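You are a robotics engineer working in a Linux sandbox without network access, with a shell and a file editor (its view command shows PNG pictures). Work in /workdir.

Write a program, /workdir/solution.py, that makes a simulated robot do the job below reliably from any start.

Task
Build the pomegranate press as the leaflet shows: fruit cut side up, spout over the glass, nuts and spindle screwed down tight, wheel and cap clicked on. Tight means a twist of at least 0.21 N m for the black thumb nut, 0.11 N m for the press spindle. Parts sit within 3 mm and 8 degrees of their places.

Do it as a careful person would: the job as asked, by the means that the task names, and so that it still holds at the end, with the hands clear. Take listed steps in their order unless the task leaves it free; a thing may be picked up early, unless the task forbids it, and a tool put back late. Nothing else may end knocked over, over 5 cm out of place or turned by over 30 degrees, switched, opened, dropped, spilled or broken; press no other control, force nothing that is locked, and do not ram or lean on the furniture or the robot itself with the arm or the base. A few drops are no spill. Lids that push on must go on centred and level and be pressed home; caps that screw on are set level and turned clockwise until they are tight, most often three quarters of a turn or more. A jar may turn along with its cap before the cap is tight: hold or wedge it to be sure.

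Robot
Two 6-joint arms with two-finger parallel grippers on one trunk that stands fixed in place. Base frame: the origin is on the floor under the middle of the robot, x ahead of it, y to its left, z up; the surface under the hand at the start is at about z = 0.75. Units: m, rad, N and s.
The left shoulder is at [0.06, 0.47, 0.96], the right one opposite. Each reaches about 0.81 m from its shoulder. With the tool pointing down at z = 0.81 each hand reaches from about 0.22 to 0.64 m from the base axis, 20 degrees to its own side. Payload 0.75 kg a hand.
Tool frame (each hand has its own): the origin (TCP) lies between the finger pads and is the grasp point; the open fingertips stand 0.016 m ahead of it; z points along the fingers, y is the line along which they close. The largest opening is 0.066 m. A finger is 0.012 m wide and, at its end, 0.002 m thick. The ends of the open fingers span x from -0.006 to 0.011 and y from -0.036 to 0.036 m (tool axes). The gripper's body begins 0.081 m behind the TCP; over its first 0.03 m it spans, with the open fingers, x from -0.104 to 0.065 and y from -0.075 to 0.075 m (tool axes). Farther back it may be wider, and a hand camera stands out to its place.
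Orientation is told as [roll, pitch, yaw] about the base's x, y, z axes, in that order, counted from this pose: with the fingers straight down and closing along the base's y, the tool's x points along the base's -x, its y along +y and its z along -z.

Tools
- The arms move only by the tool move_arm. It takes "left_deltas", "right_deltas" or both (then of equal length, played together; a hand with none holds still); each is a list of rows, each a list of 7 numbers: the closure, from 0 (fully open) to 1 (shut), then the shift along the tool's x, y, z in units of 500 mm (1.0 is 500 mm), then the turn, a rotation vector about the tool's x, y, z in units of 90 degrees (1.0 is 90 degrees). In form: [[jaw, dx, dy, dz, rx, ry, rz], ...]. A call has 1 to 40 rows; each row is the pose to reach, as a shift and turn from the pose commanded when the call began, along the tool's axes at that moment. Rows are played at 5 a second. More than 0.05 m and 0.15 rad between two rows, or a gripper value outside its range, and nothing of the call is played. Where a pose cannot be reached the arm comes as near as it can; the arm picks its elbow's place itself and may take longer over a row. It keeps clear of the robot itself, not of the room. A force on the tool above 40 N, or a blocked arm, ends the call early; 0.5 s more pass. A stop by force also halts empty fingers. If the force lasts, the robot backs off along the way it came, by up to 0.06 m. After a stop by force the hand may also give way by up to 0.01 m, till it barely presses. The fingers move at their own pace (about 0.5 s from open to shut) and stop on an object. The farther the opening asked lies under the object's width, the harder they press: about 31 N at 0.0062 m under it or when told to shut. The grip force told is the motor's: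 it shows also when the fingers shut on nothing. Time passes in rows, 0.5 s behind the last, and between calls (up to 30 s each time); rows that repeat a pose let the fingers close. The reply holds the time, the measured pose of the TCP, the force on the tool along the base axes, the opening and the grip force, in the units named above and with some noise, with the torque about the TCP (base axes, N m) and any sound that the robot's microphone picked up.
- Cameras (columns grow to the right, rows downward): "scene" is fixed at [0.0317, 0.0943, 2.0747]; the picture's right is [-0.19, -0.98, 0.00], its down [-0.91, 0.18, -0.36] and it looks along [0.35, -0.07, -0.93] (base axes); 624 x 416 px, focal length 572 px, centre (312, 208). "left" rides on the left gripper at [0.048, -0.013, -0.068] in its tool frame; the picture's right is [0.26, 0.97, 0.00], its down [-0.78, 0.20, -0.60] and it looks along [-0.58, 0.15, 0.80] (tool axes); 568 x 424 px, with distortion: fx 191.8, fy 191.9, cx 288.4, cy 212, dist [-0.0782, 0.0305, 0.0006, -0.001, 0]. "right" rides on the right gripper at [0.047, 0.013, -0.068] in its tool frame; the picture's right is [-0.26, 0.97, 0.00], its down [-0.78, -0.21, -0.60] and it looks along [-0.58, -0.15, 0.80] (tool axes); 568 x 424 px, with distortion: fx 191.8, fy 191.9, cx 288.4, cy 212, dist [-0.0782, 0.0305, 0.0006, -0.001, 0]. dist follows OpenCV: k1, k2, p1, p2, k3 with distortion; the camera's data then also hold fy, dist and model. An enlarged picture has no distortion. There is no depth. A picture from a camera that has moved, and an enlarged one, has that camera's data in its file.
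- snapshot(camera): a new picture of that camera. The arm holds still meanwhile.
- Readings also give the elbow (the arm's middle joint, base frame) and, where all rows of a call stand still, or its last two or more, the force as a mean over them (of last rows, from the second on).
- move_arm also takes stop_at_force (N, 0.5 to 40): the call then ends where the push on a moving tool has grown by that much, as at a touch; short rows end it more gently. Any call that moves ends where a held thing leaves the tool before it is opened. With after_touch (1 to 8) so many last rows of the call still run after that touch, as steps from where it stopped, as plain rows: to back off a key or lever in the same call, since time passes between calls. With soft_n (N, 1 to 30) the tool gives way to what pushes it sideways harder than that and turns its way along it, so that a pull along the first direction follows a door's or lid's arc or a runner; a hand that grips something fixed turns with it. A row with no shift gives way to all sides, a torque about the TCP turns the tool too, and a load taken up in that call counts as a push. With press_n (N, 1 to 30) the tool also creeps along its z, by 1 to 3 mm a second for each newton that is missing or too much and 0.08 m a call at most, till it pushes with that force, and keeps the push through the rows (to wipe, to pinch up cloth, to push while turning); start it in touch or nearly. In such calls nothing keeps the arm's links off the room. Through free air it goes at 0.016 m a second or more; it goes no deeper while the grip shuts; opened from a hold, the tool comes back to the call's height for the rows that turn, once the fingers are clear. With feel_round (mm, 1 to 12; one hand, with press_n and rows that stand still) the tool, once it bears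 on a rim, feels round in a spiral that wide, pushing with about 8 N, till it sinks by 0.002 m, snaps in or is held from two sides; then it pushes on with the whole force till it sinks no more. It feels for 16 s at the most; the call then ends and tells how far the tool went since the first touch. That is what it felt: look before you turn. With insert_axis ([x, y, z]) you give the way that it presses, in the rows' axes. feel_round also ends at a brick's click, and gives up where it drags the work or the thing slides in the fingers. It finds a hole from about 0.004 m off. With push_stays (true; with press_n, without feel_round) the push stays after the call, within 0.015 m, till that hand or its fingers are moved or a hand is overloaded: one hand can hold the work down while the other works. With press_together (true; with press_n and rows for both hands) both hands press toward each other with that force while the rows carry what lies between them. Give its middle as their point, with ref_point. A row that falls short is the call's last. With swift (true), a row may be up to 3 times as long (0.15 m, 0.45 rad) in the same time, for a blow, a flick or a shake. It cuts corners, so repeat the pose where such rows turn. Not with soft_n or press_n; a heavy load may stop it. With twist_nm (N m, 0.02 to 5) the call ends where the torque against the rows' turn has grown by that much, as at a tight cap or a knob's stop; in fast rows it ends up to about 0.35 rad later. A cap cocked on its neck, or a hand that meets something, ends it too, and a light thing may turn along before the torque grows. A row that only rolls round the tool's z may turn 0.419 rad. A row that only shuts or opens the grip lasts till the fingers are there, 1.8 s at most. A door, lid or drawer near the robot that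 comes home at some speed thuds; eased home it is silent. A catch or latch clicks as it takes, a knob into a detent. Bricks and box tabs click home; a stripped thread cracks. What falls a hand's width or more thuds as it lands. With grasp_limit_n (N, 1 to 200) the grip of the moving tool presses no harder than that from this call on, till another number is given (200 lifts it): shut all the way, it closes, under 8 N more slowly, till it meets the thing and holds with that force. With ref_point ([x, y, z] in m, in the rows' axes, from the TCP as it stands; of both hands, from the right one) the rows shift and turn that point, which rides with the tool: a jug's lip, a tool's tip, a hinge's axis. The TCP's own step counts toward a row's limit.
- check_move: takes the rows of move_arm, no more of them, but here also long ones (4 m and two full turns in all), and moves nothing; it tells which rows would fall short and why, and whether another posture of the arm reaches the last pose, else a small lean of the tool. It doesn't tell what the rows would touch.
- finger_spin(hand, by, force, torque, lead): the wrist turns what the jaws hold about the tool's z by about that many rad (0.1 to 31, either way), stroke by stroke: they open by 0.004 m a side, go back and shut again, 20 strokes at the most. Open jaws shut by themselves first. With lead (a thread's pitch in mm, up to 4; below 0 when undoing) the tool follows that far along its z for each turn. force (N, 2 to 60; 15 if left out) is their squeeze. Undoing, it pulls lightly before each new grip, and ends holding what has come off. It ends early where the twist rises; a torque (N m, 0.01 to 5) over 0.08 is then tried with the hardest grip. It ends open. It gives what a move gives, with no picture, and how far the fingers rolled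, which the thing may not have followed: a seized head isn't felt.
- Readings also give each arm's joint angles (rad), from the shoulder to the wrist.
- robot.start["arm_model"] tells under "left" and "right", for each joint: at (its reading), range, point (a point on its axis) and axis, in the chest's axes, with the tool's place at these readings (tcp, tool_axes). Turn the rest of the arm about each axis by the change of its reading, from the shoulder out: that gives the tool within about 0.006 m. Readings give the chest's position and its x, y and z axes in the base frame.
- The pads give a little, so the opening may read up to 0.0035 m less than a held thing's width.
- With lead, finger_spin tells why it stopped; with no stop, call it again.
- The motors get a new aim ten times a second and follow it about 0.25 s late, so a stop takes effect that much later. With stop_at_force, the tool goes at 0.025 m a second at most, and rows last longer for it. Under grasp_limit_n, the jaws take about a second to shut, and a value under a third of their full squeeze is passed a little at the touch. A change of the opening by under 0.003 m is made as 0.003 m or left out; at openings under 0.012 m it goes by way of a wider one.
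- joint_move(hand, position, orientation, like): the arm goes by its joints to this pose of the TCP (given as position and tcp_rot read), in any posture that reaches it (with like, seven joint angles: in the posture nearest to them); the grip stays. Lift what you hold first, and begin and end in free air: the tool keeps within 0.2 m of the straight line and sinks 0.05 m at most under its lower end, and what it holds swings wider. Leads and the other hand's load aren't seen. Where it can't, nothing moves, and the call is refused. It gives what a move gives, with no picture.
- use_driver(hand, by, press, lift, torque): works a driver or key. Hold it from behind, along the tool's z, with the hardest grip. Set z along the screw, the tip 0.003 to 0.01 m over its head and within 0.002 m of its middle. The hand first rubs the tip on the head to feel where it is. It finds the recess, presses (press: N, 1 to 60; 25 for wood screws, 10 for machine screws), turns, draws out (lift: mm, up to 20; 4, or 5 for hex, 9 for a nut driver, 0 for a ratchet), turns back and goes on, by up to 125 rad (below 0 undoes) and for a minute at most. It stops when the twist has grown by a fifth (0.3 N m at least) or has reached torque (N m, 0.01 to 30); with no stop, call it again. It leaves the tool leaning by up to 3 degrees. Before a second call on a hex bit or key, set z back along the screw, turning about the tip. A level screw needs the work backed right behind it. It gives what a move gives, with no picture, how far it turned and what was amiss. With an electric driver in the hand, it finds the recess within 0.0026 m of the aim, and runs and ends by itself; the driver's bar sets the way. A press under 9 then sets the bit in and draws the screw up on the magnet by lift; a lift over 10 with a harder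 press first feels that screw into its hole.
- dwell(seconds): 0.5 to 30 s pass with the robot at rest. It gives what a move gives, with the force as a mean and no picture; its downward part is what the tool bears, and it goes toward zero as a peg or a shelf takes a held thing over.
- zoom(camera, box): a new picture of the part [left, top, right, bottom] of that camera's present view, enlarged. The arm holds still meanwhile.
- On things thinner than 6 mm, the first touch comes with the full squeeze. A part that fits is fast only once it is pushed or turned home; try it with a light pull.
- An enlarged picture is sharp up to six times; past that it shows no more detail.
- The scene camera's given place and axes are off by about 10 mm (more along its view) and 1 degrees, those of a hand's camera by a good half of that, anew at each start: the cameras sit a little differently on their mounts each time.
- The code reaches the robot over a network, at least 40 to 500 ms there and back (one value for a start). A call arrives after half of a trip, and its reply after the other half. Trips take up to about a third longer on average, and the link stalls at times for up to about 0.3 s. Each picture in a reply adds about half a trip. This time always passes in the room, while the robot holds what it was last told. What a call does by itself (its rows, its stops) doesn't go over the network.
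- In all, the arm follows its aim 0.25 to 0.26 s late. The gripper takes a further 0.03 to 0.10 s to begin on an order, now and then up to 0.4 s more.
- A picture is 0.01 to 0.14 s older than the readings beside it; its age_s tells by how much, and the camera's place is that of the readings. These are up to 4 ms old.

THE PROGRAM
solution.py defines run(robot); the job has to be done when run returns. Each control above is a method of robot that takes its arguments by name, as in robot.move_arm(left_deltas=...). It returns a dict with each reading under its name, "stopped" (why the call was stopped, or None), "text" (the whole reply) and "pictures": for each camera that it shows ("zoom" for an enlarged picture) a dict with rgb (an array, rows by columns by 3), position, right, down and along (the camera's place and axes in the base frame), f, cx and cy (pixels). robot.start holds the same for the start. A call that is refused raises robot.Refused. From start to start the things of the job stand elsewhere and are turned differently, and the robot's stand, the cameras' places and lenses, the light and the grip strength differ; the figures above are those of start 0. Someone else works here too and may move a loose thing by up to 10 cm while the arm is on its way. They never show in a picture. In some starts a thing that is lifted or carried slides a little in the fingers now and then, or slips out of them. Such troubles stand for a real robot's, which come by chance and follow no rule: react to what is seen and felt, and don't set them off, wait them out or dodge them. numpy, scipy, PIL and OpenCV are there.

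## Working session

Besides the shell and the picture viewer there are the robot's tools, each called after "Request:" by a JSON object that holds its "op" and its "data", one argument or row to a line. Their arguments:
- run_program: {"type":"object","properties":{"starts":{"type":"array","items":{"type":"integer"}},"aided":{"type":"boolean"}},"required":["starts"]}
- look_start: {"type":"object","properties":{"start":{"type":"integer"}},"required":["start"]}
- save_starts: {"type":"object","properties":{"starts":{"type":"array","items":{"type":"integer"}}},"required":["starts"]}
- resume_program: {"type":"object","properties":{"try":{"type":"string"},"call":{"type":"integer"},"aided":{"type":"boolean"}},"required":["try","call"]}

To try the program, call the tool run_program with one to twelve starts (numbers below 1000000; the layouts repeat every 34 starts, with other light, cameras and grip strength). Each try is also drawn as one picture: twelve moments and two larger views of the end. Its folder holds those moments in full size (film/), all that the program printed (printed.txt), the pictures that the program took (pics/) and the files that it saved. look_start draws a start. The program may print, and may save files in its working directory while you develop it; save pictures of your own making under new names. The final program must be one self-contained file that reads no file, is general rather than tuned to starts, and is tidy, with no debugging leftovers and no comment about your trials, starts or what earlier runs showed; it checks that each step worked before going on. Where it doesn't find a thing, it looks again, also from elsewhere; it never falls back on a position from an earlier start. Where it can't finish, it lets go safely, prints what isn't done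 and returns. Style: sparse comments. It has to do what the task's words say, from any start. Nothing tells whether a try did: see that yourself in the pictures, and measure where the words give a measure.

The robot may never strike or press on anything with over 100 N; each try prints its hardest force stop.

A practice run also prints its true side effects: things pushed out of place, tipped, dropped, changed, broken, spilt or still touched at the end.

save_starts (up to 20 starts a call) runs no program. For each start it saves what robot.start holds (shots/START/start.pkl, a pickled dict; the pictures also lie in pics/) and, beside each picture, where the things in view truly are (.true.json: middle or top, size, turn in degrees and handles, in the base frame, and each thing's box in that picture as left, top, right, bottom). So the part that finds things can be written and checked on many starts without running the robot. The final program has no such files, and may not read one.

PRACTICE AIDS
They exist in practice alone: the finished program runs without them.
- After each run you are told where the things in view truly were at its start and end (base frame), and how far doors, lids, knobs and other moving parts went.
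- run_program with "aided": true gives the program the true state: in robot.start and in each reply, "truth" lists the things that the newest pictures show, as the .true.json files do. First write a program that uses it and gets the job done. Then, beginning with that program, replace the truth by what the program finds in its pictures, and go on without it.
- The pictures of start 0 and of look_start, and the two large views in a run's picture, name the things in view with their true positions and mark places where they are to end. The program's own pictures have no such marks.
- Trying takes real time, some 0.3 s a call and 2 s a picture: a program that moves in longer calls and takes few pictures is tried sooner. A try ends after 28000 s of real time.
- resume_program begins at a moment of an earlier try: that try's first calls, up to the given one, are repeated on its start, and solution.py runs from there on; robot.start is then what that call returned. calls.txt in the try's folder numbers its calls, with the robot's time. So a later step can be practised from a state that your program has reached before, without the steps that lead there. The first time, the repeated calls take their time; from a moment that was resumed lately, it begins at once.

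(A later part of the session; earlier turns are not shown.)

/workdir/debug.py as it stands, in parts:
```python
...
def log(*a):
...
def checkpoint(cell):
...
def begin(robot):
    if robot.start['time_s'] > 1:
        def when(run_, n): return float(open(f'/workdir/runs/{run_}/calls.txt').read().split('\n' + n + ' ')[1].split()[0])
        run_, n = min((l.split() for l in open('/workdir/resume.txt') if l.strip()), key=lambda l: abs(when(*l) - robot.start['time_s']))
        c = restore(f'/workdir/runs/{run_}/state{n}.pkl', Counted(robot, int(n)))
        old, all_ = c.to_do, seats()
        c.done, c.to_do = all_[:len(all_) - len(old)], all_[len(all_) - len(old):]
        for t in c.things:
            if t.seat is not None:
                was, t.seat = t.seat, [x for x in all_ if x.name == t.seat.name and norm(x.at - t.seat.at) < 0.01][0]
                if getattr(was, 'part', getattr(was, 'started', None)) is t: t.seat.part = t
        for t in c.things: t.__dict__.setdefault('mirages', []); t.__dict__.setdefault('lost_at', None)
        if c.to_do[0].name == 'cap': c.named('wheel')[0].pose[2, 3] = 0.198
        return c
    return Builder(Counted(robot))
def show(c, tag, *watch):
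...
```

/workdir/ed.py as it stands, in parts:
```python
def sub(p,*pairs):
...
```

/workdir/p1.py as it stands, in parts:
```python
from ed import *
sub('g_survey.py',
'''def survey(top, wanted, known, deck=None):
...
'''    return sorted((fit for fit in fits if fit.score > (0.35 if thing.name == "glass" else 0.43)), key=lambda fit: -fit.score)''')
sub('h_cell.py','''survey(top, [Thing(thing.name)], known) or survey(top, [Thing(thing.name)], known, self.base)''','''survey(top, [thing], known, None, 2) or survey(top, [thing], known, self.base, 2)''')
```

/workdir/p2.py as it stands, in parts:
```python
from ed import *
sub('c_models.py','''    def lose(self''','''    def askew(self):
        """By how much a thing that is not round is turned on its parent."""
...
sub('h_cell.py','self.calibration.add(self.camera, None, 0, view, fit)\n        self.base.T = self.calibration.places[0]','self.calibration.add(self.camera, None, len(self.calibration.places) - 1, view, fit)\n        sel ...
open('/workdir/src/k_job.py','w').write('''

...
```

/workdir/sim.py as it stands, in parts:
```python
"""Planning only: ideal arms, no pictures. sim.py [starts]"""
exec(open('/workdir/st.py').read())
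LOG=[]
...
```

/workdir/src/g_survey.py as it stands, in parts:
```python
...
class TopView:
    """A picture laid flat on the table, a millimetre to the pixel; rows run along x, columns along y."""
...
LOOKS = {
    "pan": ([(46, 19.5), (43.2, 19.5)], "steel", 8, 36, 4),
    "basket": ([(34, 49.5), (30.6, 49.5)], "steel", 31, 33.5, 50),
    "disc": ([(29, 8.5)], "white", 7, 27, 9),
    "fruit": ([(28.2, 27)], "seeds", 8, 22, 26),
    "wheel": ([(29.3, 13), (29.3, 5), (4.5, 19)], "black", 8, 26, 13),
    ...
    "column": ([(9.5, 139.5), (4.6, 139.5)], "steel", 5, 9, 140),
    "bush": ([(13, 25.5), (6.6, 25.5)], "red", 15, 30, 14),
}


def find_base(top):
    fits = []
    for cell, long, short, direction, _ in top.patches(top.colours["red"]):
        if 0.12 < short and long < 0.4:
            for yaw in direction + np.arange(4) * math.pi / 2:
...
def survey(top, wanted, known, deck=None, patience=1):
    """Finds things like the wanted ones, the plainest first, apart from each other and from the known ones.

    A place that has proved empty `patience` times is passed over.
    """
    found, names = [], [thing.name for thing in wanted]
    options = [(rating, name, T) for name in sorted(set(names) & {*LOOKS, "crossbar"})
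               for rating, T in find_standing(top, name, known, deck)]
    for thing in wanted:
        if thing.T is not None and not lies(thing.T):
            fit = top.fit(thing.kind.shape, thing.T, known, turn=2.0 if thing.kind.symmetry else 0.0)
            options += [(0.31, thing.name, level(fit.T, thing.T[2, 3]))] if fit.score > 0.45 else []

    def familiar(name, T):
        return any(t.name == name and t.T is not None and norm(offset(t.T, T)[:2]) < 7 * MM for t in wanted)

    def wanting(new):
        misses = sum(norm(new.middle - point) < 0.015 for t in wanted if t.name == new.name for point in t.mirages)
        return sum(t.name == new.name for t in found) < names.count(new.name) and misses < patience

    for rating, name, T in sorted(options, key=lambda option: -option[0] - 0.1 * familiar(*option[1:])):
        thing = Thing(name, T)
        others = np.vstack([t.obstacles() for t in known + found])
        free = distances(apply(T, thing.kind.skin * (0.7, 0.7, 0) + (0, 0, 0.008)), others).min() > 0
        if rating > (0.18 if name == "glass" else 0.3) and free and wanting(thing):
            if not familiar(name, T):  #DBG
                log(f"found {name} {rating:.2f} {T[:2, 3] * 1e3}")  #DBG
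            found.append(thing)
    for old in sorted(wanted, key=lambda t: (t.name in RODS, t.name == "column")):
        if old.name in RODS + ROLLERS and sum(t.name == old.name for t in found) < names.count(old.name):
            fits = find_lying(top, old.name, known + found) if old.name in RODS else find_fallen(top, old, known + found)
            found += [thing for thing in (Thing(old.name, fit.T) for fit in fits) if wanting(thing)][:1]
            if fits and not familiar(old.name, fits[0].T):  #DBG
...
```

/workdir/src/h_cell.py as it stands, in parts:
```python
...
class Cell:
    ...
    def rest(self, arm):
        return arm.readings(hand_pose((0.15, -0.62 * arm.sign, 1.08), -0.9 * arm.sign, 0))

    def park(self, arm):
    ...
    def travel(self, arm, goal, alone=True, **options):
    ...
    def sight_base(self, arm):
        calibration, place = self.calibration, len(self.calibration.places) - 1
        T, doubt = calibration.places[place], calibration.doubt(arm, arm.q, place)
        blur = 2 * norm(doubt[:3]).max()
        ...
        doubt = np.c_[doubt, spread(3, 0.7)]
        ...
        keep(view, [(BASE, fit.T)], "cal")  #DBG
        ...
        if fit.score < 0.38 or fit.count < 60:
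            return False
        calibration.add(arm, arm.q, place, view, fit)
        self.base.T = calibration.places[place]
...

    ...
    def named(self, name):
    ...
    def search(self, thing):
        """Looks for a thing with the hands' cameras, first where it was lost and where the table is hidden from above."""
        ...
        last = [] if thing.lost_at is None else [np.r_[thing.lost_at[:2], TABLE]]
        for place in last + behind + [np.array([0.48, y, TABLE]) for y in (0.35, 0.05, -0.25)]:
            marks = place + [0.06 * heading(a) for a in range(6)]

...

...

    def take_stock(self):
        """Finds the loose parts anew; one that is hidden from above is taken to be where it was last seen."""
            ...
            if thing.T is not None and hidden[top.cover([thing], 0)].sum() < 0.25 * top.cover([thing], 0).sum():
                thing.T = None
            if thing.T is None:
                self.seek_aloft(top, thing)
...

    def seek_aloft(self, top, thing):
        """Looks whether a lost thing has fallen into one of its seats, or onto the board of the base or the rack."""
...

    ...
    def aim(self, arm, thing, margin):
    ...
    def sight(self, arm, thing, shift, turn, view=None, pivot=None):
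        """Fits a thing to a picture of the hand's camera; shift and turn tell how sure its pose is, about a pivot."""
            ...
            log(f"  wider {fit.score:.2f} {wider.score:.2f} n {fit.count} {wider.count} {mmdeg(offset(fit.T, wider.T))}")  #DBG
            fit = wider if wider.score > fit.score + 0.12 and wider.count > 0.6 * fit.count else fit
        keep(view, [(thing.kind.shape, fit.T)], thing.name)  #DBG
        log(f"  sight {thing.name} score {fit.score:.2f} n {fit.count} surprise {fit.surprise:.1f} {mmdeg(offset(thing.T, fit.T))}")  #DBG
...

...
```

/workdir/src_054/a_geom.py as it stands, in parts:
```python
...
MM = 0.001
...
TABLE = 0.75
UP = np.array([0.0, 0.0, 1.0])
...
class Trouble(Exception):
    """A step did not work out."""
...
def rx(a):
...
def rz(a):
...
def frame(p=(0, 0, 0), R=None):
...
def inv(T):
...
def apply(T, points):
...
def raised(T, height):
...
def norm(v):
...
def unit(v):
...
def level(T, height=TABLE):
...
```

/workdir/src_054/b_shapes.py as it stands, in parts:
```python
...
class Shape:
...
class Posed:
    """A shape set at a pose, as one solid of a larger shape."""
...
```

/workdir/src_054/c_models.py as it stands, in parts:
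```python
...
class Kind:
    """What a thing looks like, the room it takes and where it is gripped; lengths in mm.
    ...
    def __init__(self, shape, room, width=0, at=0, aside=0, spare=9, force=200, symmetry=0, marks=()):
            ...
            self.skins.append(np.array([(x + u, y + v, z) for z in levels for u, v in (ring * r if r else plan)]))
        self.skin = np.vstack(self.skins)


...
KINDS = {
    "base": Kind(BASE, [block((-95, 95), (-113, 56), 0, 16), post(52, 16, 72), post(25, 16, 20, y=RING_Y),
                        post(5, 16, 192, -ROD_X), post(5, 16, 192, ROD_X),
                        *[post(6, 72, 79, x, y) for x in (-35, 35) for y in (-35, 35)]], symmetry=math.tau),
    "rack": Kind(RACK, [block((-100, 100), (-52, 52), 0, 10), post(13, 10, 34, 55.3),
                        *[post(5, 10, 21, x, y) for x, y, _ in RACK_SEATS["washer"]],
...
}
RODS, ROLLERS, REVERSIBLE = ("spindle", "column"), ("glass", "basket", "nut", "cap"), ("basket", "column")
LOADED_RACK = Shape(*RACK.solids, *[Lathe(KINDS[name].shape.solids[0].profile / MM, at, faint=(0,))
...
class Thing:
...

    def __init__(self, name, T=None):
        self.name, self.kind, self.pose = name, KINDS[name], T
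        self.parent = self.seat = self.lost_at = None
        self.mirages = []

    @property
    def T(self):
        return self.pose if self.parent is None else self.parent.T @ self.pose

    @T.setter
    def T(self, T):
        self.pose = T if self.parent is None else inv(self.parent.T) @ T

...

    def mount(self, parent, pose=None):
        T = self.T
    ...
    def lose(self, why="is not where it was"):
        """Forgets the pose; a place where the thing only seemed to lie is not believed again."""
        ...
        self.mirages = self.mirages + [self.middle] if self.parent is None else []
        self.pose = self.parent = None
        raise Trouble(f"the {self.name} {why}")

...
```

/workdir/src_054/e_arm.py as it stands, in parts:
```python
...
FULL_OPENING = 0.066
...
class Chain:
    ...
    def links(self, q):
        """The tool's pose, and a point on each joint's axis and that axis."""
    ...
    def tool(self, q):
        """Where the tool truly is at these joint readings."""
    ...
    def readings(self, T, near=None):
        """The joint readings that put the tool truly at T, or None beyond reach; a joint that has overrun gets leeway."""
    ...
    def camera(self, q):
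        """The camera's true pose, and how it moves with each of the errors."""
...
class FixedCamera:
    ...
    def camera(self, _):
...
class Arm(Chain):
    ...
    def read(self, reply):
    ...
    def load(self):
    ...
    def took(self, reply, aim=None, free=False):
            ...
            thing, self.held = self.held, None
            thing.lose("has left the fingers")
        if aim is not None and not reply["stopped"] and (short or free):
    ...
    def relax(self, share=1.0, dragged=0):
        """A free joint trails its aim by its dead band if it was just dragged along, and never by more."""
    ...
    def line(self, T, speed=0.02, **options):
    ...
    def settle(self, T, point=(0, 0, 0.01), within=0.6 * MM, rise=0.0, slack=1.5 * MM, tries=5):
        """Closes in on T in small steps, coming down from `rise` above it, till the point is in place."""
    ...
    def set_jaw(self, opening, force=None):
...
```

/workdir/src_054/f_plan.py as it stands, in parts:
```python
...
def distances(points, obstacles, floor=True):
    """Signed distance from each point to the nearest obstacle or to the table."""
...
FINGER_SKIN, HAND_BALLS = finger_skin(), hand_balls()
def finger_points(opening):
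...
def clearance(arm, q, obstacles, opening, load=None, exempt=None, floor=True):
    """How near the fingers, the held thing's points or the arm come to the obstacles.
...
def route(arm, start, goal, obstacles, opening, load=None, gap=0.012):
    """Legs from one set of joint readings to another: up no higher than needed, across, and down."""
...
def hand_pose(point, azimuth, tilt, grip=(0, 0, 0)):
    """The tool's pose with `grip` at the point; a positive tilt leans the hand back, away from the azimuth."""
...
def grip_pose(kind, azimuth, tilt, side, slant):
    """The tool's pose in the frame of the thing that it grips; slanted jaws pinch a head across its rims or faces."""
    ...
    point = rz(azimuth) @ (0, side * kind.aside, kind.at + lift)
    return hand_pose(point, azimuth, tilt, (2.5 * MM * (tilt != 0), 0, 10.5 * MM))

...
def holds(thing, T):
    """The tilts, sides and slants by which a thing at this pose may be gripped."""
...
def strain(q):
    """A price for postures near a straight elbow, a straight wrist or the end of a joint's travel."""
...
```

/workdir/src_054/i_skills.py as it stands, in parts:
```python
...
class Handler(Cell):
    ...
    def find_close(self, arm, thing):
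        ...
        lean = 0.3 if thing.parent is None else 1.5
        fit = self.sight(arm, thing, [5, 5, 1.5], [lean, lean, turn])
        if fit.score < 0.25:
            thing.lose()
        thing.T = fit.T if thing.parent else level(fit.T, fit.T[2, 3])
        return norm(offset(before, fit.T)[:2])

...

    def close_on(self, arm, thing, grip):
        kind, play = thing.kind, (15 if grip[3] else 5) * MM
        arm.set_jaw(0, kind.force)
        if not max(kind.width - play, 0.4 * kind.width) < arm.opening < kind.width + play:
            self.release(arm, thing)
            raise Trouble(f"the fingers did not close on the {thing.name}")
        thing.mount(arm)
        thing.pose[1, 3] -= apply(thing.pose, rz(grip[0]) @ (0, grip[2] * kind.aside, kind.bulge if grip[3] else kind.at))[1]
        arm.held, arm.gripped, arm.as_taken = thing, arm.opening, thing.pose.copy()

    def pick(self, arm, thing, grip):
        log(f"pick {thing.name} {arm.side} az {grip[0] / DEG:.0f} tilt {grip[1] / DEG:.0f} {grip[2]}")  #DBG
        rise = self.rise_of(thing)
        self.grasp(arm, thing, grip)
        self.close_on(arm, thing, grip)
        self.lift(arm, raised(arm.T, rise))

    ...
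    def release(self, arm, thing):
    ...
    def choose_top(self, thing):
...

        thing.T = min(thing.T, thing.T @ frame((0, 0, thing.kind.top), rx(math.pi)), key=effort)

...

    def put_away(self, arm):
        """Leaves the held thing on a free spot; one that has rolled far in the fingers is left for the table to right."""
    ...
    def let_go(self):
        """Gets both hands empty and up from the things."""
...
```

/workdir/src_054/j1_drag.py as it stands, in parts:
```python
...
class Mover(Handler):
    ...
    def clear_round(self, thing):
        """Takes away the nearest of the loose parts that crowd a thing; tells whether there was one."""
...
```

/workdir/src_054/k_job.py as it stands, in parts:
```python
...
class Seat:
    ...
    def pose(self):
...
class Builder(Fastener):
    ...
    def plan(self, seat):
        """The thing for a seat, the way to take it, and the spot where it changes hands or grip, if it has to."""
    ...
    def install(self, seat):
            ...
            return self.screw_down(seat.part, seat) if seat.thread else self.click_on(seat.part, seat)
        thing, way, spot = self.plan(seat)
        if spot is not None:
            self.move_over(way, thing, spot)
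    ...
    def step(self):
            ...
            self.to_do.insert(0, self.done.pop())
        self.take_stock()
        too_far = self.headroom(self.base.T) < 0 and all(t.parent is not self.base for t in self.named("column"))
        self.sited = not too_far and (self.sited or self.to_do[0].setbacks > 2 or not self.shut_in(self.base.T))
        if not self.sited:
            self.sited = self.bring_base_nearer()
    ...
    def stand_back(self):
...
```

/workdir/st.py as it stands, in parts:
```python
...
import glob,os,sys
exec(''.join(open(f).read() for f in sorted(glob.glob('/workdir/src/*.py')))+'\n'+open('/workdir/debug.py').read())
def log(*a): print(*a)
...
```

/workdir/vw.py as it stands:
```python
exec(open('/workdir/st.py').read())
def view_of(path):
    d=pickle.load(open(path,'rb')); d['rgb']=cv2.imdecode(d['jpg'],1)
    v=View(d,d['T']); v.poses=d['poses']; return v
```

```bash
cd /workdir && cat > t.py <<'E'
from ed import *
sub('f_plan.py', "(2.5 * MM * (tilt != 0), 0, 10.5 * MM))", "(2.5 * MM * (tilt != 0 or kind.aside > 0), 0, 10.5 * MM))")
sub('h_cell.py', "            fit = wider if wider.score > fit.score + 0.12 and wider.count > 0.6 * fit.count else fit\n",
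"""            if any(wider.score > fit.score + gain and wider.count > share * fit.count for gain, share in ((0.12, 0.6), (0.3, 0.3))):
                fit = wider
""",
"[np.array([0.48, y, TABLE]) for y in (0.35, 0.05, -0.25)]", "[np.array([x, y, TABLE]) for x in (0.5, 0.33) for y in (0.35, 0.05, -0.25)]",
"""                thing.T = None
""", """                thing.lost_at, thing.T = thing.middle, None
""",
"""    def seek_aloft(""", '''    def account_for(self, things):
        for thing in things:
            if thing.T is None:
                self.search(thing)

    def seek_aloft(''')
sub('c_models.py', """        self.skin = np.vstack(self.skins)
""", '''        self.skin, self.flip = np.vstack(self.skins), frame((0, 0, self.top), rx(math.pi))

    def upturned(self, at):
        """The same thing standing on its head, gripped at this height."""
        room = np.c_[self.room[:, :6], self.top - self.room[:, :5:-1]]
        return Kind(Shape(Posed(self.shape, self.flip), clear=self.shape.clear), room, self.width / MM, at, force=self.force)
''',
"RODS, ROLLERS, REVERSIBLE =", """KINDS.update({"upturned " + name: KINDS[name].upturned(at)
              for name, at in {"glass": 31, "strainer": 7.5, "fruit": 7.5, "nut": 7.5, "wheel": 11, "cap": 9}.items()})
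RODS, ROLLERS, REVERSIBLE =""",
"        self.name, self.kind, self.pose = name, KINDS[name], T\n", "        self.name, self.kind, self.pose = name.split()[-1], KINDS[name], T\n",
"        self.mirages = []\n", "        self.mirages, self.dropped = [], False\n",
"""    def mount(self""", '''    @property
    def guises(self):
        """The kinds as which it may stand on the table: a thing that has fallen may have landed on its head."""
        return [name for name in KINDS if name == self.name or self.dropped and name == "upturned " + self.name]

    def mount(self''',
"""        self.pose = self.parent = None
""", """        self.pose, self.parent, self.kind = None, None, KINDS[self.name]
""")
sub('e_arm.py', """            thing.lose("has left the fingers")""", """            thing.dropped = True
            thing.lose("has left the fingers")""")
sub('g_survey.py', """    "bush": ([(13, 25.5), (6.6, 25.5)], "red", 15, 30, 14),
""", """    "bush": ([(13, 25.5), (6.6, 25.5)], "red", 15, 30, 14),
    "upturned glass": ([(20, 42), (19.8, 0.5), (17, 34.7)], "clear", 0, 15, 20),
    "upturned strainer": ([(24.5, 10), (14, 22)], "grey", 0, 24, 12),
    "upturned fruit": ([(28.2, 2), (28, 9)], "red", 0, 24, 18),
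    "upturned nut": ([(16, 10.7), (4.5, 16)], "black", 6, 14, 12),
    "upturned wheel": ([(29.3, 15), (29.3, 7)], "black", 8, 26, 15),
    "upturned cap": ([(10.4, 14.7), (10.4, 3)], "red", 0, 8, 15),
""",
"""    options = [(rating, name, T) for name in sorted(set(names) & {*LOOKS, "crossbar"})
""", """    options = [(rating, name, T) for name in sorted({name for t in wanted for name in t.guises} & {*LOOKS, "crossbar"})
""",
"""rating > (0.18 if name == "glass" else 0.3)""", """rating > (0.18 if thing.name == "glass" else 0.3)""")
sub('i_skills.py', """        fit = self.sight(arm, thing, [5, 5, 1.5], [lean, lean, turn])
        if fit.score < 0.25:
            thing.lose()
        thing.T = fit.T if thing.parent else level(fit.T, fit.T[2, 3])
""", """        view, expected, fits = self.aim(arm, thing, 0.0125), thing.kind, {}
        for name in [thing.name] if thing.parent else thing.guises:
            thing.kind = KINDS[name]
            fits[thing.kind] = self.sight(arm, thing, [5, 5, 1.5], [lean, lean, turn], view)
        thing.kind = max(fits, key=lambda kind: fits[kind].score + 0.03 * (kind is expected))
        fit = fits[thing.kind]
        if fit.score < 0.25:
            thing.lose()
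        thing.T = fit.T if thing.parent else level(fit.T, fit.T[2, 3])
        if thing.kind is not expected:
            raise Trouble(f"the {thing.name} stands the other way up")
""",
"""    def close_on(self, arm, thing, grip):
        kind, play = thing.kind, (15 if grip[3] else 5) * MM
""", '''    def seize(self, arm, thing, grip):
        """Shuts the fingers; tells whether they hold the thing."""
        kind, play = thing.kind, (15 if grip[3] else 5) * MM
''',
"""            self.release(arm, thing)
            raise Trouble(f"the fingers did not close on the {thing.name}")
""", """            return False
""",
"""thing, arm.opening, thing.pose.copy()
""", """thing, arm.opening, thing.pose.copy()
        return True

    def close_on(self, arm, thing, grip):
        if not self.seize(arm, thing, grip):
            self.release(arm, thing)
            raise Trouble(f"the fingers did not close on the {thing.name}")
""",
"thing.T @ frame((0, 0, thing.kind.top), rx(math.pi))", "thing.T @ thing.kind.flip",
"""    def put_away(self, arm):""", '''    def meeting(self, giver, taker, azimuth):
        """Joint readings at which one hand holds out its thing's far end to the other, and the grip for that end."""
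        thing, obstacles, options = giver.held, self.obstacles(), []
        places = itertools.product((0.34, 0.4, 0.46), (-0.1, 0, 0.1), (0.93, 1.0, 1.07, 1.14))
        for place, roll, side in itertools.product(places, np.arange(12) * math.tau / 12, (-1, 1)):
            T, grip = frame(place, rx(giver.sign * math.pi / 2) @ rz(roll)), (side * math.pi / 2 - azimuth, 0, 1, 0)
            goal = T @ thing.kind.flip @ grip_pose(KINDS[thing.name], *grip)
            stations = (giver, T @ inv(thing.pose)), (taker, goal @ frame(-0.07 * UP)), (taker, goal)
            stations = [(arm, arm.readings(pose)) for arm, pose in (*stations, (giver, stations[0][1] @ frame(-0.06 * UP)))]
            if all(q is not None and clearance(arm, q, obstacles, FULL_OPENING) > 0.03 for arm, q in stations):
                options.append((sum(strain(q) + 0.2 * abs(q[5]) for _, q in stations) + 5 * place[2], stations[0][1], stations[1][1], grip))
        if not options:
            raise Trouble("the hands cannot meet")
        return min(options, key=lambda option: option[0])[1:]

    def turn_over(self, thing):
        """Takes a thing that stands on its head and passes it to the other hand, which takes it by its top."""
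        source, kind = self.source(thing), KINDS[thing.name]
        options = [(price, arm, (azimuth, *hold)) for hold, arm in itertools.product(holds(thing, thing.T), self.arms)
                   for price, azimuth in source.options(arm, hold)]
        if not options:
            self.clear_round(thing)
            raise Trouble(f"the upturned {thing.name} cannot be taken")
        _, giver, grip = min(options, key=lambda option: option[0])
        taker = self.arms[giver is self.arms[0]]
        self.pick(giver, thing, grip)
        offer, wait, grip = self.meeting(giver, taker, grip[0])
        self.travel(giver, offer)
        self.travel(taker, wait, alone=False)
        for distance in (0.035, 0):
            fit = self.sight(taker, thing, [4, 4, 4], [2, 2, 2])
            thing.T = fit.T if fit.score > 0.25 else thing.T
            goal = thing.T @ kind.flip @ grip_pose(kind, *grip) @ frame(-distance * UP)
            taker.line(goal, 0.008)
            taker.settle(goal, within=1 * MM, tries=3)
        taken = self.seize(taker, thing, grip)
        if taken:
            giver.held, thing.kind, thing.pose = None, kind, thing.pose @ kind.flip
            taker.as_taken = thing.pose
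        empty = giver if taken else taker
        empty.set_jaw(FULL_OPENING)
        for arm in self.arms:
            arm.read(empty.reply)
            arm.relax()
        empty.line(empty.T @ frame(-0.06 * UP), 0.012)
        if not taken:
            raise Trouble(f"the {taker.side} hand did not get hold of the {thing.name}")

    def put_away(self, arm):''')
sub('k_job.py', """        thing, way, spot = self.plan(seat)
""", """        for thing in self.named(seat.name):
            if thing.T is not None and thing.kind is not KINDS[seat.name]:
                self.turn_over(thing)
                return False
        thing, way, spot = self.plan(seat)
""",
"""        self.take_stock()
""", """        self.take_stock()
        if self.to_do[0].setbacks < 3:
            self.account_for([thing for thing in self.things if thing.dropped or not self.sited])
""")
sub('/workdir/debug.py', "t.__dict__.setdefault('lost_at', None)", "t.__dict__.setdefault('lost_at', None); t.__dict__.setdefault('dropped', t.lost_at is not None)")
sub('/workdir/st.py', "t.__dict__.setdefault('lost_at', None)", "t.__dict__.setdefault('lost_at', None); t.__dict__.setdefault('dropped', t.lost_at is not None)")
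E
python t.py && grep -n "sign" src/e_arm.py | head -5; python - <<'E'
import pickle,numpy as np
e=pickle.load(open('/workdir/eyes.pkl','rb')); print(type(e)); print(list(e.items())[:3] if isinstance(e,dict) else e[:3])
E
```

```text
28:        self.side, self.sign = side, 1 if side == "right" else -1
29:        self.shoulder = np.array([0.06, -0.47 * self.sign, 0.96])
42:        s = self.sign
65:        if abs(wrap(roll - (0 if near is None else self.sign * near[3]))) > (2.2 if near is None else math.pi / 2):
67:        return np.array([self.sign * azimuth, lift - crank, bend + crank, self.sign * roll, pitch, self.sign * spin])
<class 'dict'>
[(123, array([ 0.28906328, -0.04858491,  1.77816728])), (122, array([0.13708207, 0.06749504, 2.10313808])), (121, array([0.10617111, 0.12131383, 1.74609588]))]
```

```bash
cd /workdir && export OMP_NUM_THREADS=1 OPENBLAS_NUM_THREADS=1 && cat > t2.py <<'E'
exec(open('vw.py').read())
c=load('054_start120',110)
eyes=pickle.load(open('eyes.pkl','rb'))
grid=np.array([(x,y,TABLE+.02) for x in np.arange(.26,.66,.02) for y in np.arange(-.4,.5,.02)])
def shade(arm,q,eye):
    T,j,_=arm.links(q)
    P=np.vstack([apply(T,HAND_BALLS[:,:3]),np.linspace(j[1],j[2],6),np.linspace(j[2],j[3],6)])
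    return (norm(np.cross(unit(grid-eye)[:,None],P-eye)).min(1)<0.045).mean()
for k,e in sorted(eyes.items()):
    out=[]
    for arm in c.arms:
        q=c.rest(arm)
        out.append([round(100*shade(arm,q+np.r_[-d,0,0,0,0,0],e)) for d in (0,.35,.7)])
    if max(out[0]+out[1])>0: print(k,np.round(e,2).tolist(),out)
print([c.rest(a).round(2).tolist() for a in c.arms], c.arms[0].links(c.rest(c.arms[0]))[1][2].round(2).tolist())
E
python t2.py
```

```text
11 [-0.1, -0.58, 1.89] [[0, 0, 0], [0, 0, 2]]
72 [0.22, 0.66, 1.48] [[1, 0, 0], [0, 0, 0]]
75 [-0.17, -0.82, 2.23] [[0, 0, 0], [2, 0, 0]]
120 [0.17, 0.74, 1.36] [[36, 1, 0], [0, 0, 0]]
[[-1.05, -0.61, 2.04, 0.05, 1.69, -0.09], [-1.03, -0.61, 2.06, -0.02, 1.69, -0.13]] [-0.0, 0.36, 1.24]
```

```bash
cd /workdir && export OMP_NUM_THREADS=1 OPENBLAS_NUM_THREADS=1 && cat > t3.py <<'E'
exec(open('vw.py').read())
import time
c=load('054_start120',110)
top=TopView(view_of('runs/054_start120/k/029_over.pkl'))
c.look_over=lambda: top
c.take_stock()
t=c.named('strainer')[0]; print(t.T)
for name in ('strainer','glass','fruit','nut','wheel','cap'):
    thing=c.named(name)[0]; thing.kind=KINDS['upturned '+name]
    source=c.source(thing)
    options=[(price, arm, (azimuth, *hold)) for hold, arm in itertools.product(holds(thing, thing.T), c.arms) for price, azimuth in source.options(arm, hold)]
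    if not options: print(name,'none'); continue
    p,giver,grip=min(options,key=lambda o:o[0]); taker=c.arms[giver is c.arms[0]]
    T0=thing.T; giver.q=giver.readings(raised(T0@grip_pose(thing.kind,*grip),.012)); thing.mount(giver,inv(grip_pose(thing.kind,*grip))); giver.held=thing
    t0=time.time(); offer,wait,g=c.meeting(giver,taker,grip[0]); t1=time.time()
    a=route(giver,giver.q,offer,c.obstacles(),thing.kind.width,giver.load()); b=route(taker,c.rest(taker),wait,c.obstacles(),.066)
    giver.q=offer
    near=min(distances(apply(taker.tool(q),finger_points(.066)),thing.obstacles(),False).min() for leg in b for q in leg) if b else None
    print(name,giver.side,round(p,1),np.round(grip[:2],2),'at',(giver.T[:3,3]*1e3).round(),offer,wait,f'{t1-t0:.1f}s',a and [len(l) for l in a],b and [len(l) for l in b],near)
    giver.held=None; thing.parent=None; thing.pose=T0; giver.q=c.rest(giver); thing.kind=KINDS[name]
E
python t3.py
```

```text
  base 0.55 [ 0.1 -0.2  0.  -0.   0.   0. ]
  rack 0.52 [ 0.3 -0.9 -1.  -0.   0.   0. ]
found upturned strainer 0.46 [321.8  98.5]
not found crossbar False
[[ 1.   0.   0.   0.3]
 [-0.   1.   0.   0.1]
 [ 0.   0.   1.   0.8]
 [ 0.   0.   0.   1. ]]
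strainer left 0.1 [4.5 0. ] at [400.  18. 930.] [ 0.6  0.7  1.8  2.1  1.2 -0.2] [0.5 0.6 1.9 2.  1.3 1.3] 1.9s [14, 61, 2] [2, 68, 2] 0.061017216064873536
glass left 0.0 [6. 0.] at [400.  42. 930.] [ 0.6  0.6  1.8  2.1  1.2 -0.2] [0.5 0.6 1.9 2.  1.3 1.3] 1.9s [12, 39, 2] [2, 69, 2] 0.05424722557979802
fruit left 0.1 [0.5 0. ] at [400.  18. 930.] [ 0.6  0.7  1.8  2.1  1.2 -0.4] [0.5 0.6 1.9 2.  1.3 1.1] 1.9s [14, 25, 2] [2, 68, 2] 0.06001732440236453
nut right 0.1 [0. 0.] at [400.  82. 930.] [ 0.8  0.8  1.5  2.1  1.  -1.4] [0.3 0.5 2.1 1.9 1.4 0. ] 1.8s [14, 31, 2] [2, 62, 2] 0.06103084409159851
wheel right 0.1 [ 0.  -0.2] at [404. -22. 932.] [ 0.6  0.7  1.6  1.8  1.2 -1.3] [0.5 0.6 1.9 2.1 1.3 0.1] 1.9s [14, 31, 2] [2, 69, 2] 0.06051696886004256
cap right 0.1 [2.9 0. ] at [400. -20. 930.] [0.6 0.7 1.8 2.1 1.2 1.4] [ 0.5  0.6  1.9  2.1  1.3 -0.2] 2.0s [14, 99, 2] [2, 69, 2] 0.060754589454207815
```

```bash
cd /workdir && cat > t.py <<'E'
from ed import *
sub('h_cell.py', """        return arm.readings(hand_pose((0.15, -0.62 * arm.sign, 1.08), -0.9 * arm.sign, 0))
""", '''        """Joint readings off to the side, and farther round where the hand would be right before the scene camera."""
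        T = hand_pose((0.15, -0.62 * arm.sign, 1.08), -0.9 * arm.sign, 0)
        return arm.readings(T) - (0.45 * (norm((self.camera.nominal - T)[:3, 3]) < 0.5), 0, 0, 0, 0, 0)
''')
E
python t.py; cat > m_turn.py <<'E'
def attempt(c, f, *a):
    try:
        f(*a); return True
    except (Trouble, c.robot.Refused) as e:
        log('TROUBLE', e); return False
def run(robot):
    c = begin(robot)
    def right(thing):
        for _ in range(4):
            def go():
                c.let_go(); c.take_stock(); c.account_for([thing])
                c.turn_over(thing); c.let_go()
            ok = attempt(c, go); checkpoint(c)
            if ok: break
    try:
        right(c.named('strainer')[0])
        for name in ('fruit', 'nut', 'cap', 'glass', 'wheel'):
            thing = c.named(name)[0]; u = 'upturned ' + name
            c.let_go(); c.take_stock(); show(c, 'TRUTH', 'strainer', 'half', 'nut', 'cap', 'glass', 'wheel')
            KINDS[name], KINDS[u] = KINDS[u], KINDS[name]; thing.dropped = True
            ok = attempt(c, c.turn_over, thing); attempt(c, c.let_go)
            KINDS[name], KINDS[u] = KINDS[u], KINDS[name]
            attempt(c, thing.lose); thing.mirages = []; checkpoint(c)
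            if ok: right(thing)
        c.stand_back()
    except Exception as e:
        log('ENDED', [f.name for f in traceback.extract_tb(e.__traceback__)][1:], repr(e), traceback.extract_tb(e.__traceback__)[-1].lineno)
E
python build.py m_turn.py; echo "054_start120 110" > resume.txt
```

```text
3005 lines
```

Request:
{"op": "resume_program", "data": {
  "try": "054_start120",
  "call": 110,
  "aided": true
}}

```text
start 120: the program ran to its end; ended at 1368 s after 504 calls; force stops 0; side effects: none; picture: runs/055_start120/film.png
truly, at the start (base frame, m): red press base middle [0.502, 0.0, 0.846], turned -90.0 degrees; small juice glass middle [0.325, 0.093, 0.771], turned -108.0 degrees; small steel strainer middle [0.324, -0.015, 0.761], turned 43.0 degrees; steel juice pan middle [0.571, 0.173, 0.76], turned 80.0 degrees; white drain disc middle [0.332, 0.285, 0.754], turned -9.0 degrees; pomegranate half middle [0.581, 0.302, 0.763], turned -86.0 degrees; perforated press basket middle [0.71, 0.298, 0.775], turned 175.0 degrees; black press plate middle [0.638, -0.055, 0.765], turned -15.0 degrees; red crossbar middle [0.426, -0.211, 0.763], turned -89.0 degrees; press column middle [0.557, -0.161, 0.83], turned -92.0 degrees; brass washer middle [0.503, -0.174, 0.77], turned -92.0 degrees; press column middle [0.555, -0.216, 0.83], turned -92.0 degrees; brass washer middle [0.501, -0.234, 0.77], turned -92.0 degrees; black thumb nut middle [0.303, -0.112, 0.758], turned 86.0 degrees; black thumb nut middle [0.631, -0.151, 0.758], turned 147.0 degrees; press spindle middle [0.605, -0.268, 0.762], turned 54.0 degrees
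truly, at the end (base frame, m): red press base middle [0.502, 0.0, 0.846], turned -90.0 degrees; small juice glass middle [0.425, 0.158, 0.771], turned -151.0 degrees; small steel strainer middle [0.341, -0.028, 0.761], turned 165.0 degrees; steel juice pan middle [0.571, 0.173, 0.76], turned 80.0 degrees; white drain disc middle [0.332, 0.285, 0.754], turned -9.0 degrees; pomegranate half middle [0.301, -0.171, 0.763], turned -3.0 degrees; perforated press basket middle [0.71, 0.298, 0.775], turned 175.0 degrees; black press plate middle [0.638, -0.055, 0.765], turned -15.0 degrees; red crossbar middle [0.426, -0.211, 0.763], turned -89.0 degrees; press column middle [0.557, -0.161, 0.83], turned -92.0 degrees; brass washer middle [0.503, -0.174, 0.77], turned -92.0 degrees; press column middle [0.555, -0.216, 0.83], turned -92.0 degrees; brass washer middle [0.501, -0.234, 0.77], turned -92.0 degrees; black thumb nut middle [0.282, -0.01, 0.758], turned 146.0 degrees; black thumb nut middle [0.631, -0.151, 0.758], turned 147.0 degrees; black hand wheel middle [0.36, -0.114, 0.76], turned -63.0 degrees
```

```bash
cd /workdir; grep -v "^    \|^settle\|^  base\|^  rack\|not found crossbar\|^TRUTH\|^  sink" runs/055_start120/log.txt | cut -c1-120 | sed 's/surprise.*\[/[/' | tr -s ' ' | awk '/^ \[k/{printf "%s", $0; next} {print}' | head -150; grep TRUTH runs/055_start120/log.txt | tail -1; grep -c "stopped\|out of reach" runs/055_start120/log.txt
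```

```text
 [k 1]found upturned strainer 0.46 [321.8 98.4]
pick strainer left az 30 tilt 0 1
 wider 0.18 0.30 n 858 798 [ 1.8 4. -7.4 -0.3 0.5 -0. ]
 [k 2] sight strainer score 0.18 n 858 [-2.9 -2.9 -4.2 -0.1 -0.2 0. ]
 [k 3] sight strainer score 0.65 n 223 [-0.4 1.9 -1.8 -0.2 0.3 -0. ]
TROUBLE the strainer stands the other way up
=== checkpoint 122 cpu 6 next glass
TRACE 
 [k 4]found upturned strainer 0.46 [321.8 98.4]
pick strainer left az 30 tilt 0 1
 wider 0.15 0.24 n 906 875 [ 0.1 0.9 -6.9 0.1 -1. 0. ]
 [k 5] sight strainer score 0.15 n 906 [-0.7 -0.1 -0.2 -0. -0.1 -0. ]
 [k 6] sight strainer score 0.65 n 236 [-0.4 1.4 -2. -0.3 0.3 -0. ]
 [k 7] sight strainer score 0.55 n 814 [ 2.4 1.1 0.2 -0.9 -0. 0.4]
 [k 8] sight strainer score 0.55 n 834 [-0.3 0. 0.3 0.1 0. 0.1]
 [k 9] sight strainer score 0.67 n 816 [ 0.1 0.1 -0.2 0. -0. 0. ]
=== checkpoint 170 cpu 16 next glass
TRACE 
 [k 10]pick fruit left az 30 tilt 0 1
 wider 0.37 0.37 n 67 67 [ 0.1 0. 0. 0.4 -1.5 -0. ]
 [k 11] sight fruit score 0.37 n 67 [ 0. 7.4 1. 0. -0.1 -0. ]
 [k 12] sight fruit score 0.96 n 139 [-1.4 -0.4 -1.6 -0.1 0.3 -0. ]
 [k 13] sight fruit score 0.54 n 72 [-0.7 -1.7 -2.2 -0.8 0.2 -4.9]
 [k 14] sight fruit score 0.56 n 70 [-0.8 -1. -0.4 0.9 -0. -0.6]
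 [k 15] sight fruit score 0.75 n 60 [-0.7 2.3 -3.4 6.5 2.2 -1. ]
TROUBLE the fruit is not where it was
=== checkpoint 213 cpu 23 next glass
TRACE 
 [k 16]found upturned fruit 0.47 [298. 49.4]
pick fruit left az 315 tilt 0 1
 wider 0.31 0.52 n 120 107 [ 8.7 -1.8 -14. -3.9 -5.4 0. ]
 [k 17] sight fruit score 0.52 n 107 [ 1.7 -2.4 -16.5 -3.8 -5. -0. ]
 [k 18] sight fruit score 0.79 n 62 [-0.6 -0.7 1.6 -0. -0.1 0. ]
TROUBLE the fruit stands the other way up
=== checkpoint 222 cpu 29 next glass
TRACE 
 [k 19]found upturned fruit 0.47 [298. 49.4]
pick fruit left az 315 tilt 0 1
 wider 0.32 0.52 n 131 112 [ 9.4 -2.1 -14. -4.1 -5.8 0. ]
 [k 20] sight fruit score 0.52 n 112 [ 2.1 -2.3 -16.4 -4. -5.7 -0. ]
 [k 21] sight fruit score 0.80 n 66 [-0.5 -0.5 1.6 -0. -0. 0. ]
 [k 22] sight fruit score 0.69 n 124 [ 1.4 -1.6 -1.7 1.2 0. 0.1]
 [k 23] sight fruit score 0.86 n 136 [-1. 0.2 -0.6 1.4 0. -1.9]
 [k 24] sight fruit score 0.94 n 109 [ 1.5 -3.9 -1.6 -6.9 -4. 0.6]
=== checkpoint 258 cpu 38 next glass
TRACE 
 [k 25]pick nut right az 90 tilt 0 1
 wider 0.46 0.49 n 225 233 [-0.2 -1.5 2.4 -0.8 -0.4 -0. ]
 [k 26] sight nut score 0.46 n 225 [ 1.3 -0.8 2.1 0.2 -0. 0. ]
 [k 27] sight nut score 0.66 n 303 [ 1. -2.4 -0. 0. -0.2 0. ]
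 [k 28] sight nut score 0.53 n 240 [-3.2 2.7 -0.1 0.5 0. 0.4]
 [k 29] sight nut score 0.54 n 256 [ 0.4 -0.3 -0. -0. 0.1 -0.1]
 [k 30] sight nut score 0.65 n 244 [ 0.3 0.1 0. -0.1 -0.1 -0.1]
TROUBLE the nut is not where it was
=== checkpoint 302 cpu 46 next glass
TRACE 
 [k 31]found upturned nut 0.56 [297.4 35.7]
pick nut left az 300 tilt 0 1
 [k 32] sight nut score 0.51 n 338 [-0.7 -0.6 -2.2 -0.1 0. -0. ]
 [k 33] sight nut score 0.68 n 255 [-0.6 -0.7 2.2 -0.3 0. -0. ]
TROUBLE the nut stands the other way up
=== checkpoint 311 cpu 50 next glass
TRACE 
 [k 34]found upturned nut 0.55 [297.4 35.7]
pick nut left az 300 tilt 0 1
 wider 0.50 0.50 n 350 350 [-0. -0. -0. -0.2 0.1 -0. ]
 [k 35] sight nut score 0.50 n 350 [-0.7 -0.6 -2.2 -0.2 0. -0. ]
 [k 36] sight nut score 0.66 n 266 [-0.6 -0.6 2.2 -0.3 0. 0. ]
 [k 37] sight nut score 0.57 n 351 [ 1.2 -2.9 -1.4 -0.7 0. -0.1]
 [k 38] sight nut score 0.55 n 361 [ 0.1 -0.2 -0. -0.1 0. 0.1]
 [k 39] sight nut score 0.65 n 323 [-0.1 0. -1. -0.3 -0. -0. ]
=== checkpoint 350 cpu 59 next glass
TRACE 
 [k 40]pick cap right az 180 tilt 0 1
 [k 41] sight cap score 0.79 n 134 [ 0.4 -2.7 -3. -0.4 0.6 0. ]
 [k 42] sight cap score 0.77 n 190 [ 0.5 -2.6 -0.3 -0.4 0.3 -0. ]
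 [k 43] sight cap score 0.66 n 116 [-2.5 2.7 -0.3 1.7 0. 0.4]
 [k 44] sight cap score 0.58 n 145 [-0.1 0. 0.6 2. 0. 0.5]
 [k 45] sight cap score 0.69 n 100 [ 0.7 0.1 -1.7 0.1 5.6 0.2]
TROUBLE the cap is not where it was
=== checkpoint 391 cpu 68 next glass
TRACE 
 [k 46]found upturned cap 0.51 [360.9 60.8]
pick cap left az 345 tilt 0 1
 [k 47] sight cap score 0.53 n 192 [-0.4 -1.1 3.4 -0.3 -0.4 -0. ]
 [k 48] sight cap score 0.72 n 135 [-0.8 -1. 1.2 -0.2 -0.2 -0. ]
TROUBLE the cap stands the other way up
=== checkpoint 401 cpu 72 next glass
TRACE 
 [k 49]pick cap left az 345 tilt 0 1
 [k 50] sight cap score 0.52 n 191 [-1.2 1.8 3.4 -0.3 -0.3 0. ]
 [k 51] sight cap score 0.75 n 136 [-1.8 1.8 1.5 -0.1 0.2 -0. ]
 [k 52] sight cap score 0.65 n 185 [ 1.7 -3.3 -1.4 -0.9 0. 0. ]
 [k 53] sight cap score 0.65 n 217 [-0.4 0.2 0.2 -0.1 0. -0.1]
 [k 54] sight cap score 0.57 n 165 [ 0.4 0.9 -1.7 1.5 -0.8 -0. ]
=== checkpoint 441 cpu 80 next glass
TRACE 
 [k 55]pick glass left az 300 tilt 0 1
 wider 0.28 0.33 n 541 547 [-0.7 0.3 1.6 -0.8 -0.4 -0. ]
 [k 56] sight glass score 0.28 n 541 [-0.8 0.4 -0.4 0. -0.1 0. ]
 wider 0.38 0.42 n 546 546 [-0. 0. 0.2 -0.5 -0.4 0. ]
 [k 57] sight glass score 0.38 n 546 [-1.3 0.5 1. 0.4 0.6 -0. ]
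 wider 0.25 0.29 n 509 545 [ 0. -0.8 0.2 0.4 1.3 -2.8]
 [k 58] sight glass score 0.25 n 509 [ 1.5 -1.9 -1.7 0.1 0. 1.9]
 wider 0.25 0.29 n 563 573 [ 0.2 -1.1 0.3 0.6 4. -2.5]
 [k 59] sight glass score 0.25 n 563 [ 1.3 -1.8 -1.5 0.2 -0. 1.6]
 wider 0.41 0.41 n 510 511 [ 0. 0. -0. 0.1 -0. 1.2]
 [k 60] sight glass score 0.41 n 510 [-1.2 0.1 -0.1 0.4 1.1 -0. ]
TROUBLE the glass is not where it was
=== checkpoint 480 cpu 95 next glass
TRACE 
 [k 61]found upturned glass 0.18 [ 354.6 -110.8]
pick glass right az 15 tilt 0 1
 wider 0.40 0.40 n 478 478 [-0. -0. 0. -0.1 0. 0. ]
 [k 62] sight glass score 0.40 n 478 [ 1. -3.5 0.8 -0.1 0.2 -0. ]
 wider 0.38 0.37 n 475 475 [-0.1 -0.1 0. -0.2 0.2 0. ]
 [k 63] sight glass score 0.38 n 475 [ 1. -3.4 -0.3 0. 0.6 -0. ]
 wider 0.24 0.25 n 530 521 [ 0.6 -3.1 -0.8 0.7 0.7 1.1]
 [k 64] sight glass score 0.24 n 530 [ 0.1 -1.1 -0.4 -0.8 0.1 -1.7]
 wider 0.22 0.32 n 527 553 [-3.4 4.8 2.5 0.4 -1.2 0.2]
 [k 65] sight glass score 0.22 n 527 [ 1.4 -0.2 -0.3 0.9 -0.1 0.2]
 wider 0.31 0.45 n 526 532 [-0.2 -0. 0.8 -2.2 0.6 0.2]
 [k 66] sight glass score 0.45 n 532 [0.7 1.2 4.2 0.4 0. 0.1]
=== checkpoint 522 cpu 110 next glass
TRACE 
 [k 67]pick wheel right az 150 tilt 0 1
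 [k 68] sight wheel score 0.62 n 184 [-1.2 -0.6 -1.9 -0.2 -0. -0. ]
 [k 69] sight wheel score 0.70 n 563 [-1.1 -0.6 0.1 -0.3 -0.1 -0. ]
 [k 70] sight wheel score 0.56 n 188 [-3.2 -0.2 -0.8 0.1 -0. 0.7]
 [k 71] sight wheel score 0.55 n 195 [ 0.4 0.5 0.1 -0.2 0. -0.2]
 [k 72] sight wheel score 0.55 n 186 [-0.3 0.3 0.6 0.1 0.5 0.1]
TROUBLE the wheel is not where it was
=== checkpoint 566 cpu 119 next glass
TRACE 
 [k 73]found upturned wheel 0.55 [349.5 62.6]
pick wheel left az 45 tilt 0 1
 [k 74] sight wheel score 0.65 n 543 [-0.9 1.5 2.4 -0.3 0.3 0. ]
 [k 75] sight wheel score 0.64 n 181 [-0.9 1.4 0.4 -0.5 0.3 0. ]
 wider 0.48 0.49 n 185 186 [-0. -0. 0. -0. -1.9 -0.1]
 [k 76] sight wheel score 0.48 n 185 [ 0.1 -0.5 -0.9 -0.6 0.2 -0.9]
 [k 77] sight wheel score 0.52 n 186 [ 0.2 -0.3 -0.2 -0.4 0.4 -0. ]
 [k 78] sight wheel score 0.65 n 533 [-3.1 -0.9 1.6 -0.1 -1. -0. ]
=== checkpoint 610 cpu 128 next glass
TRACE 
TRUTH [('ce glass', [0.425, 0.158, 0.771], -151.0, 0), ('strainer', [0.341, -0.028, 0.761], 165.0, 0), ('ate half', [0.301, -0.171, 0.763], -3.0, 0), ('humb nut', [0.282, -0.01, 0.758], 146.0, 0), ('humb nut', [0.631, -0.151, 0.758], 147.0, 0)]
0
```

```bash
cd /workdir && rm -rf runs/055_*/pics; k=runs/055_start120/k; python mont.py v/m.jpg 4 0.68 $k/042_*.jpg $k/048_*.jpg $k/057_*.jpg $k/063_*.jpg $k/069_*.jpg $k/074_*.jpg $k/075_*.jpg $k/008_*.jpg
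```

```text
(no output)
```

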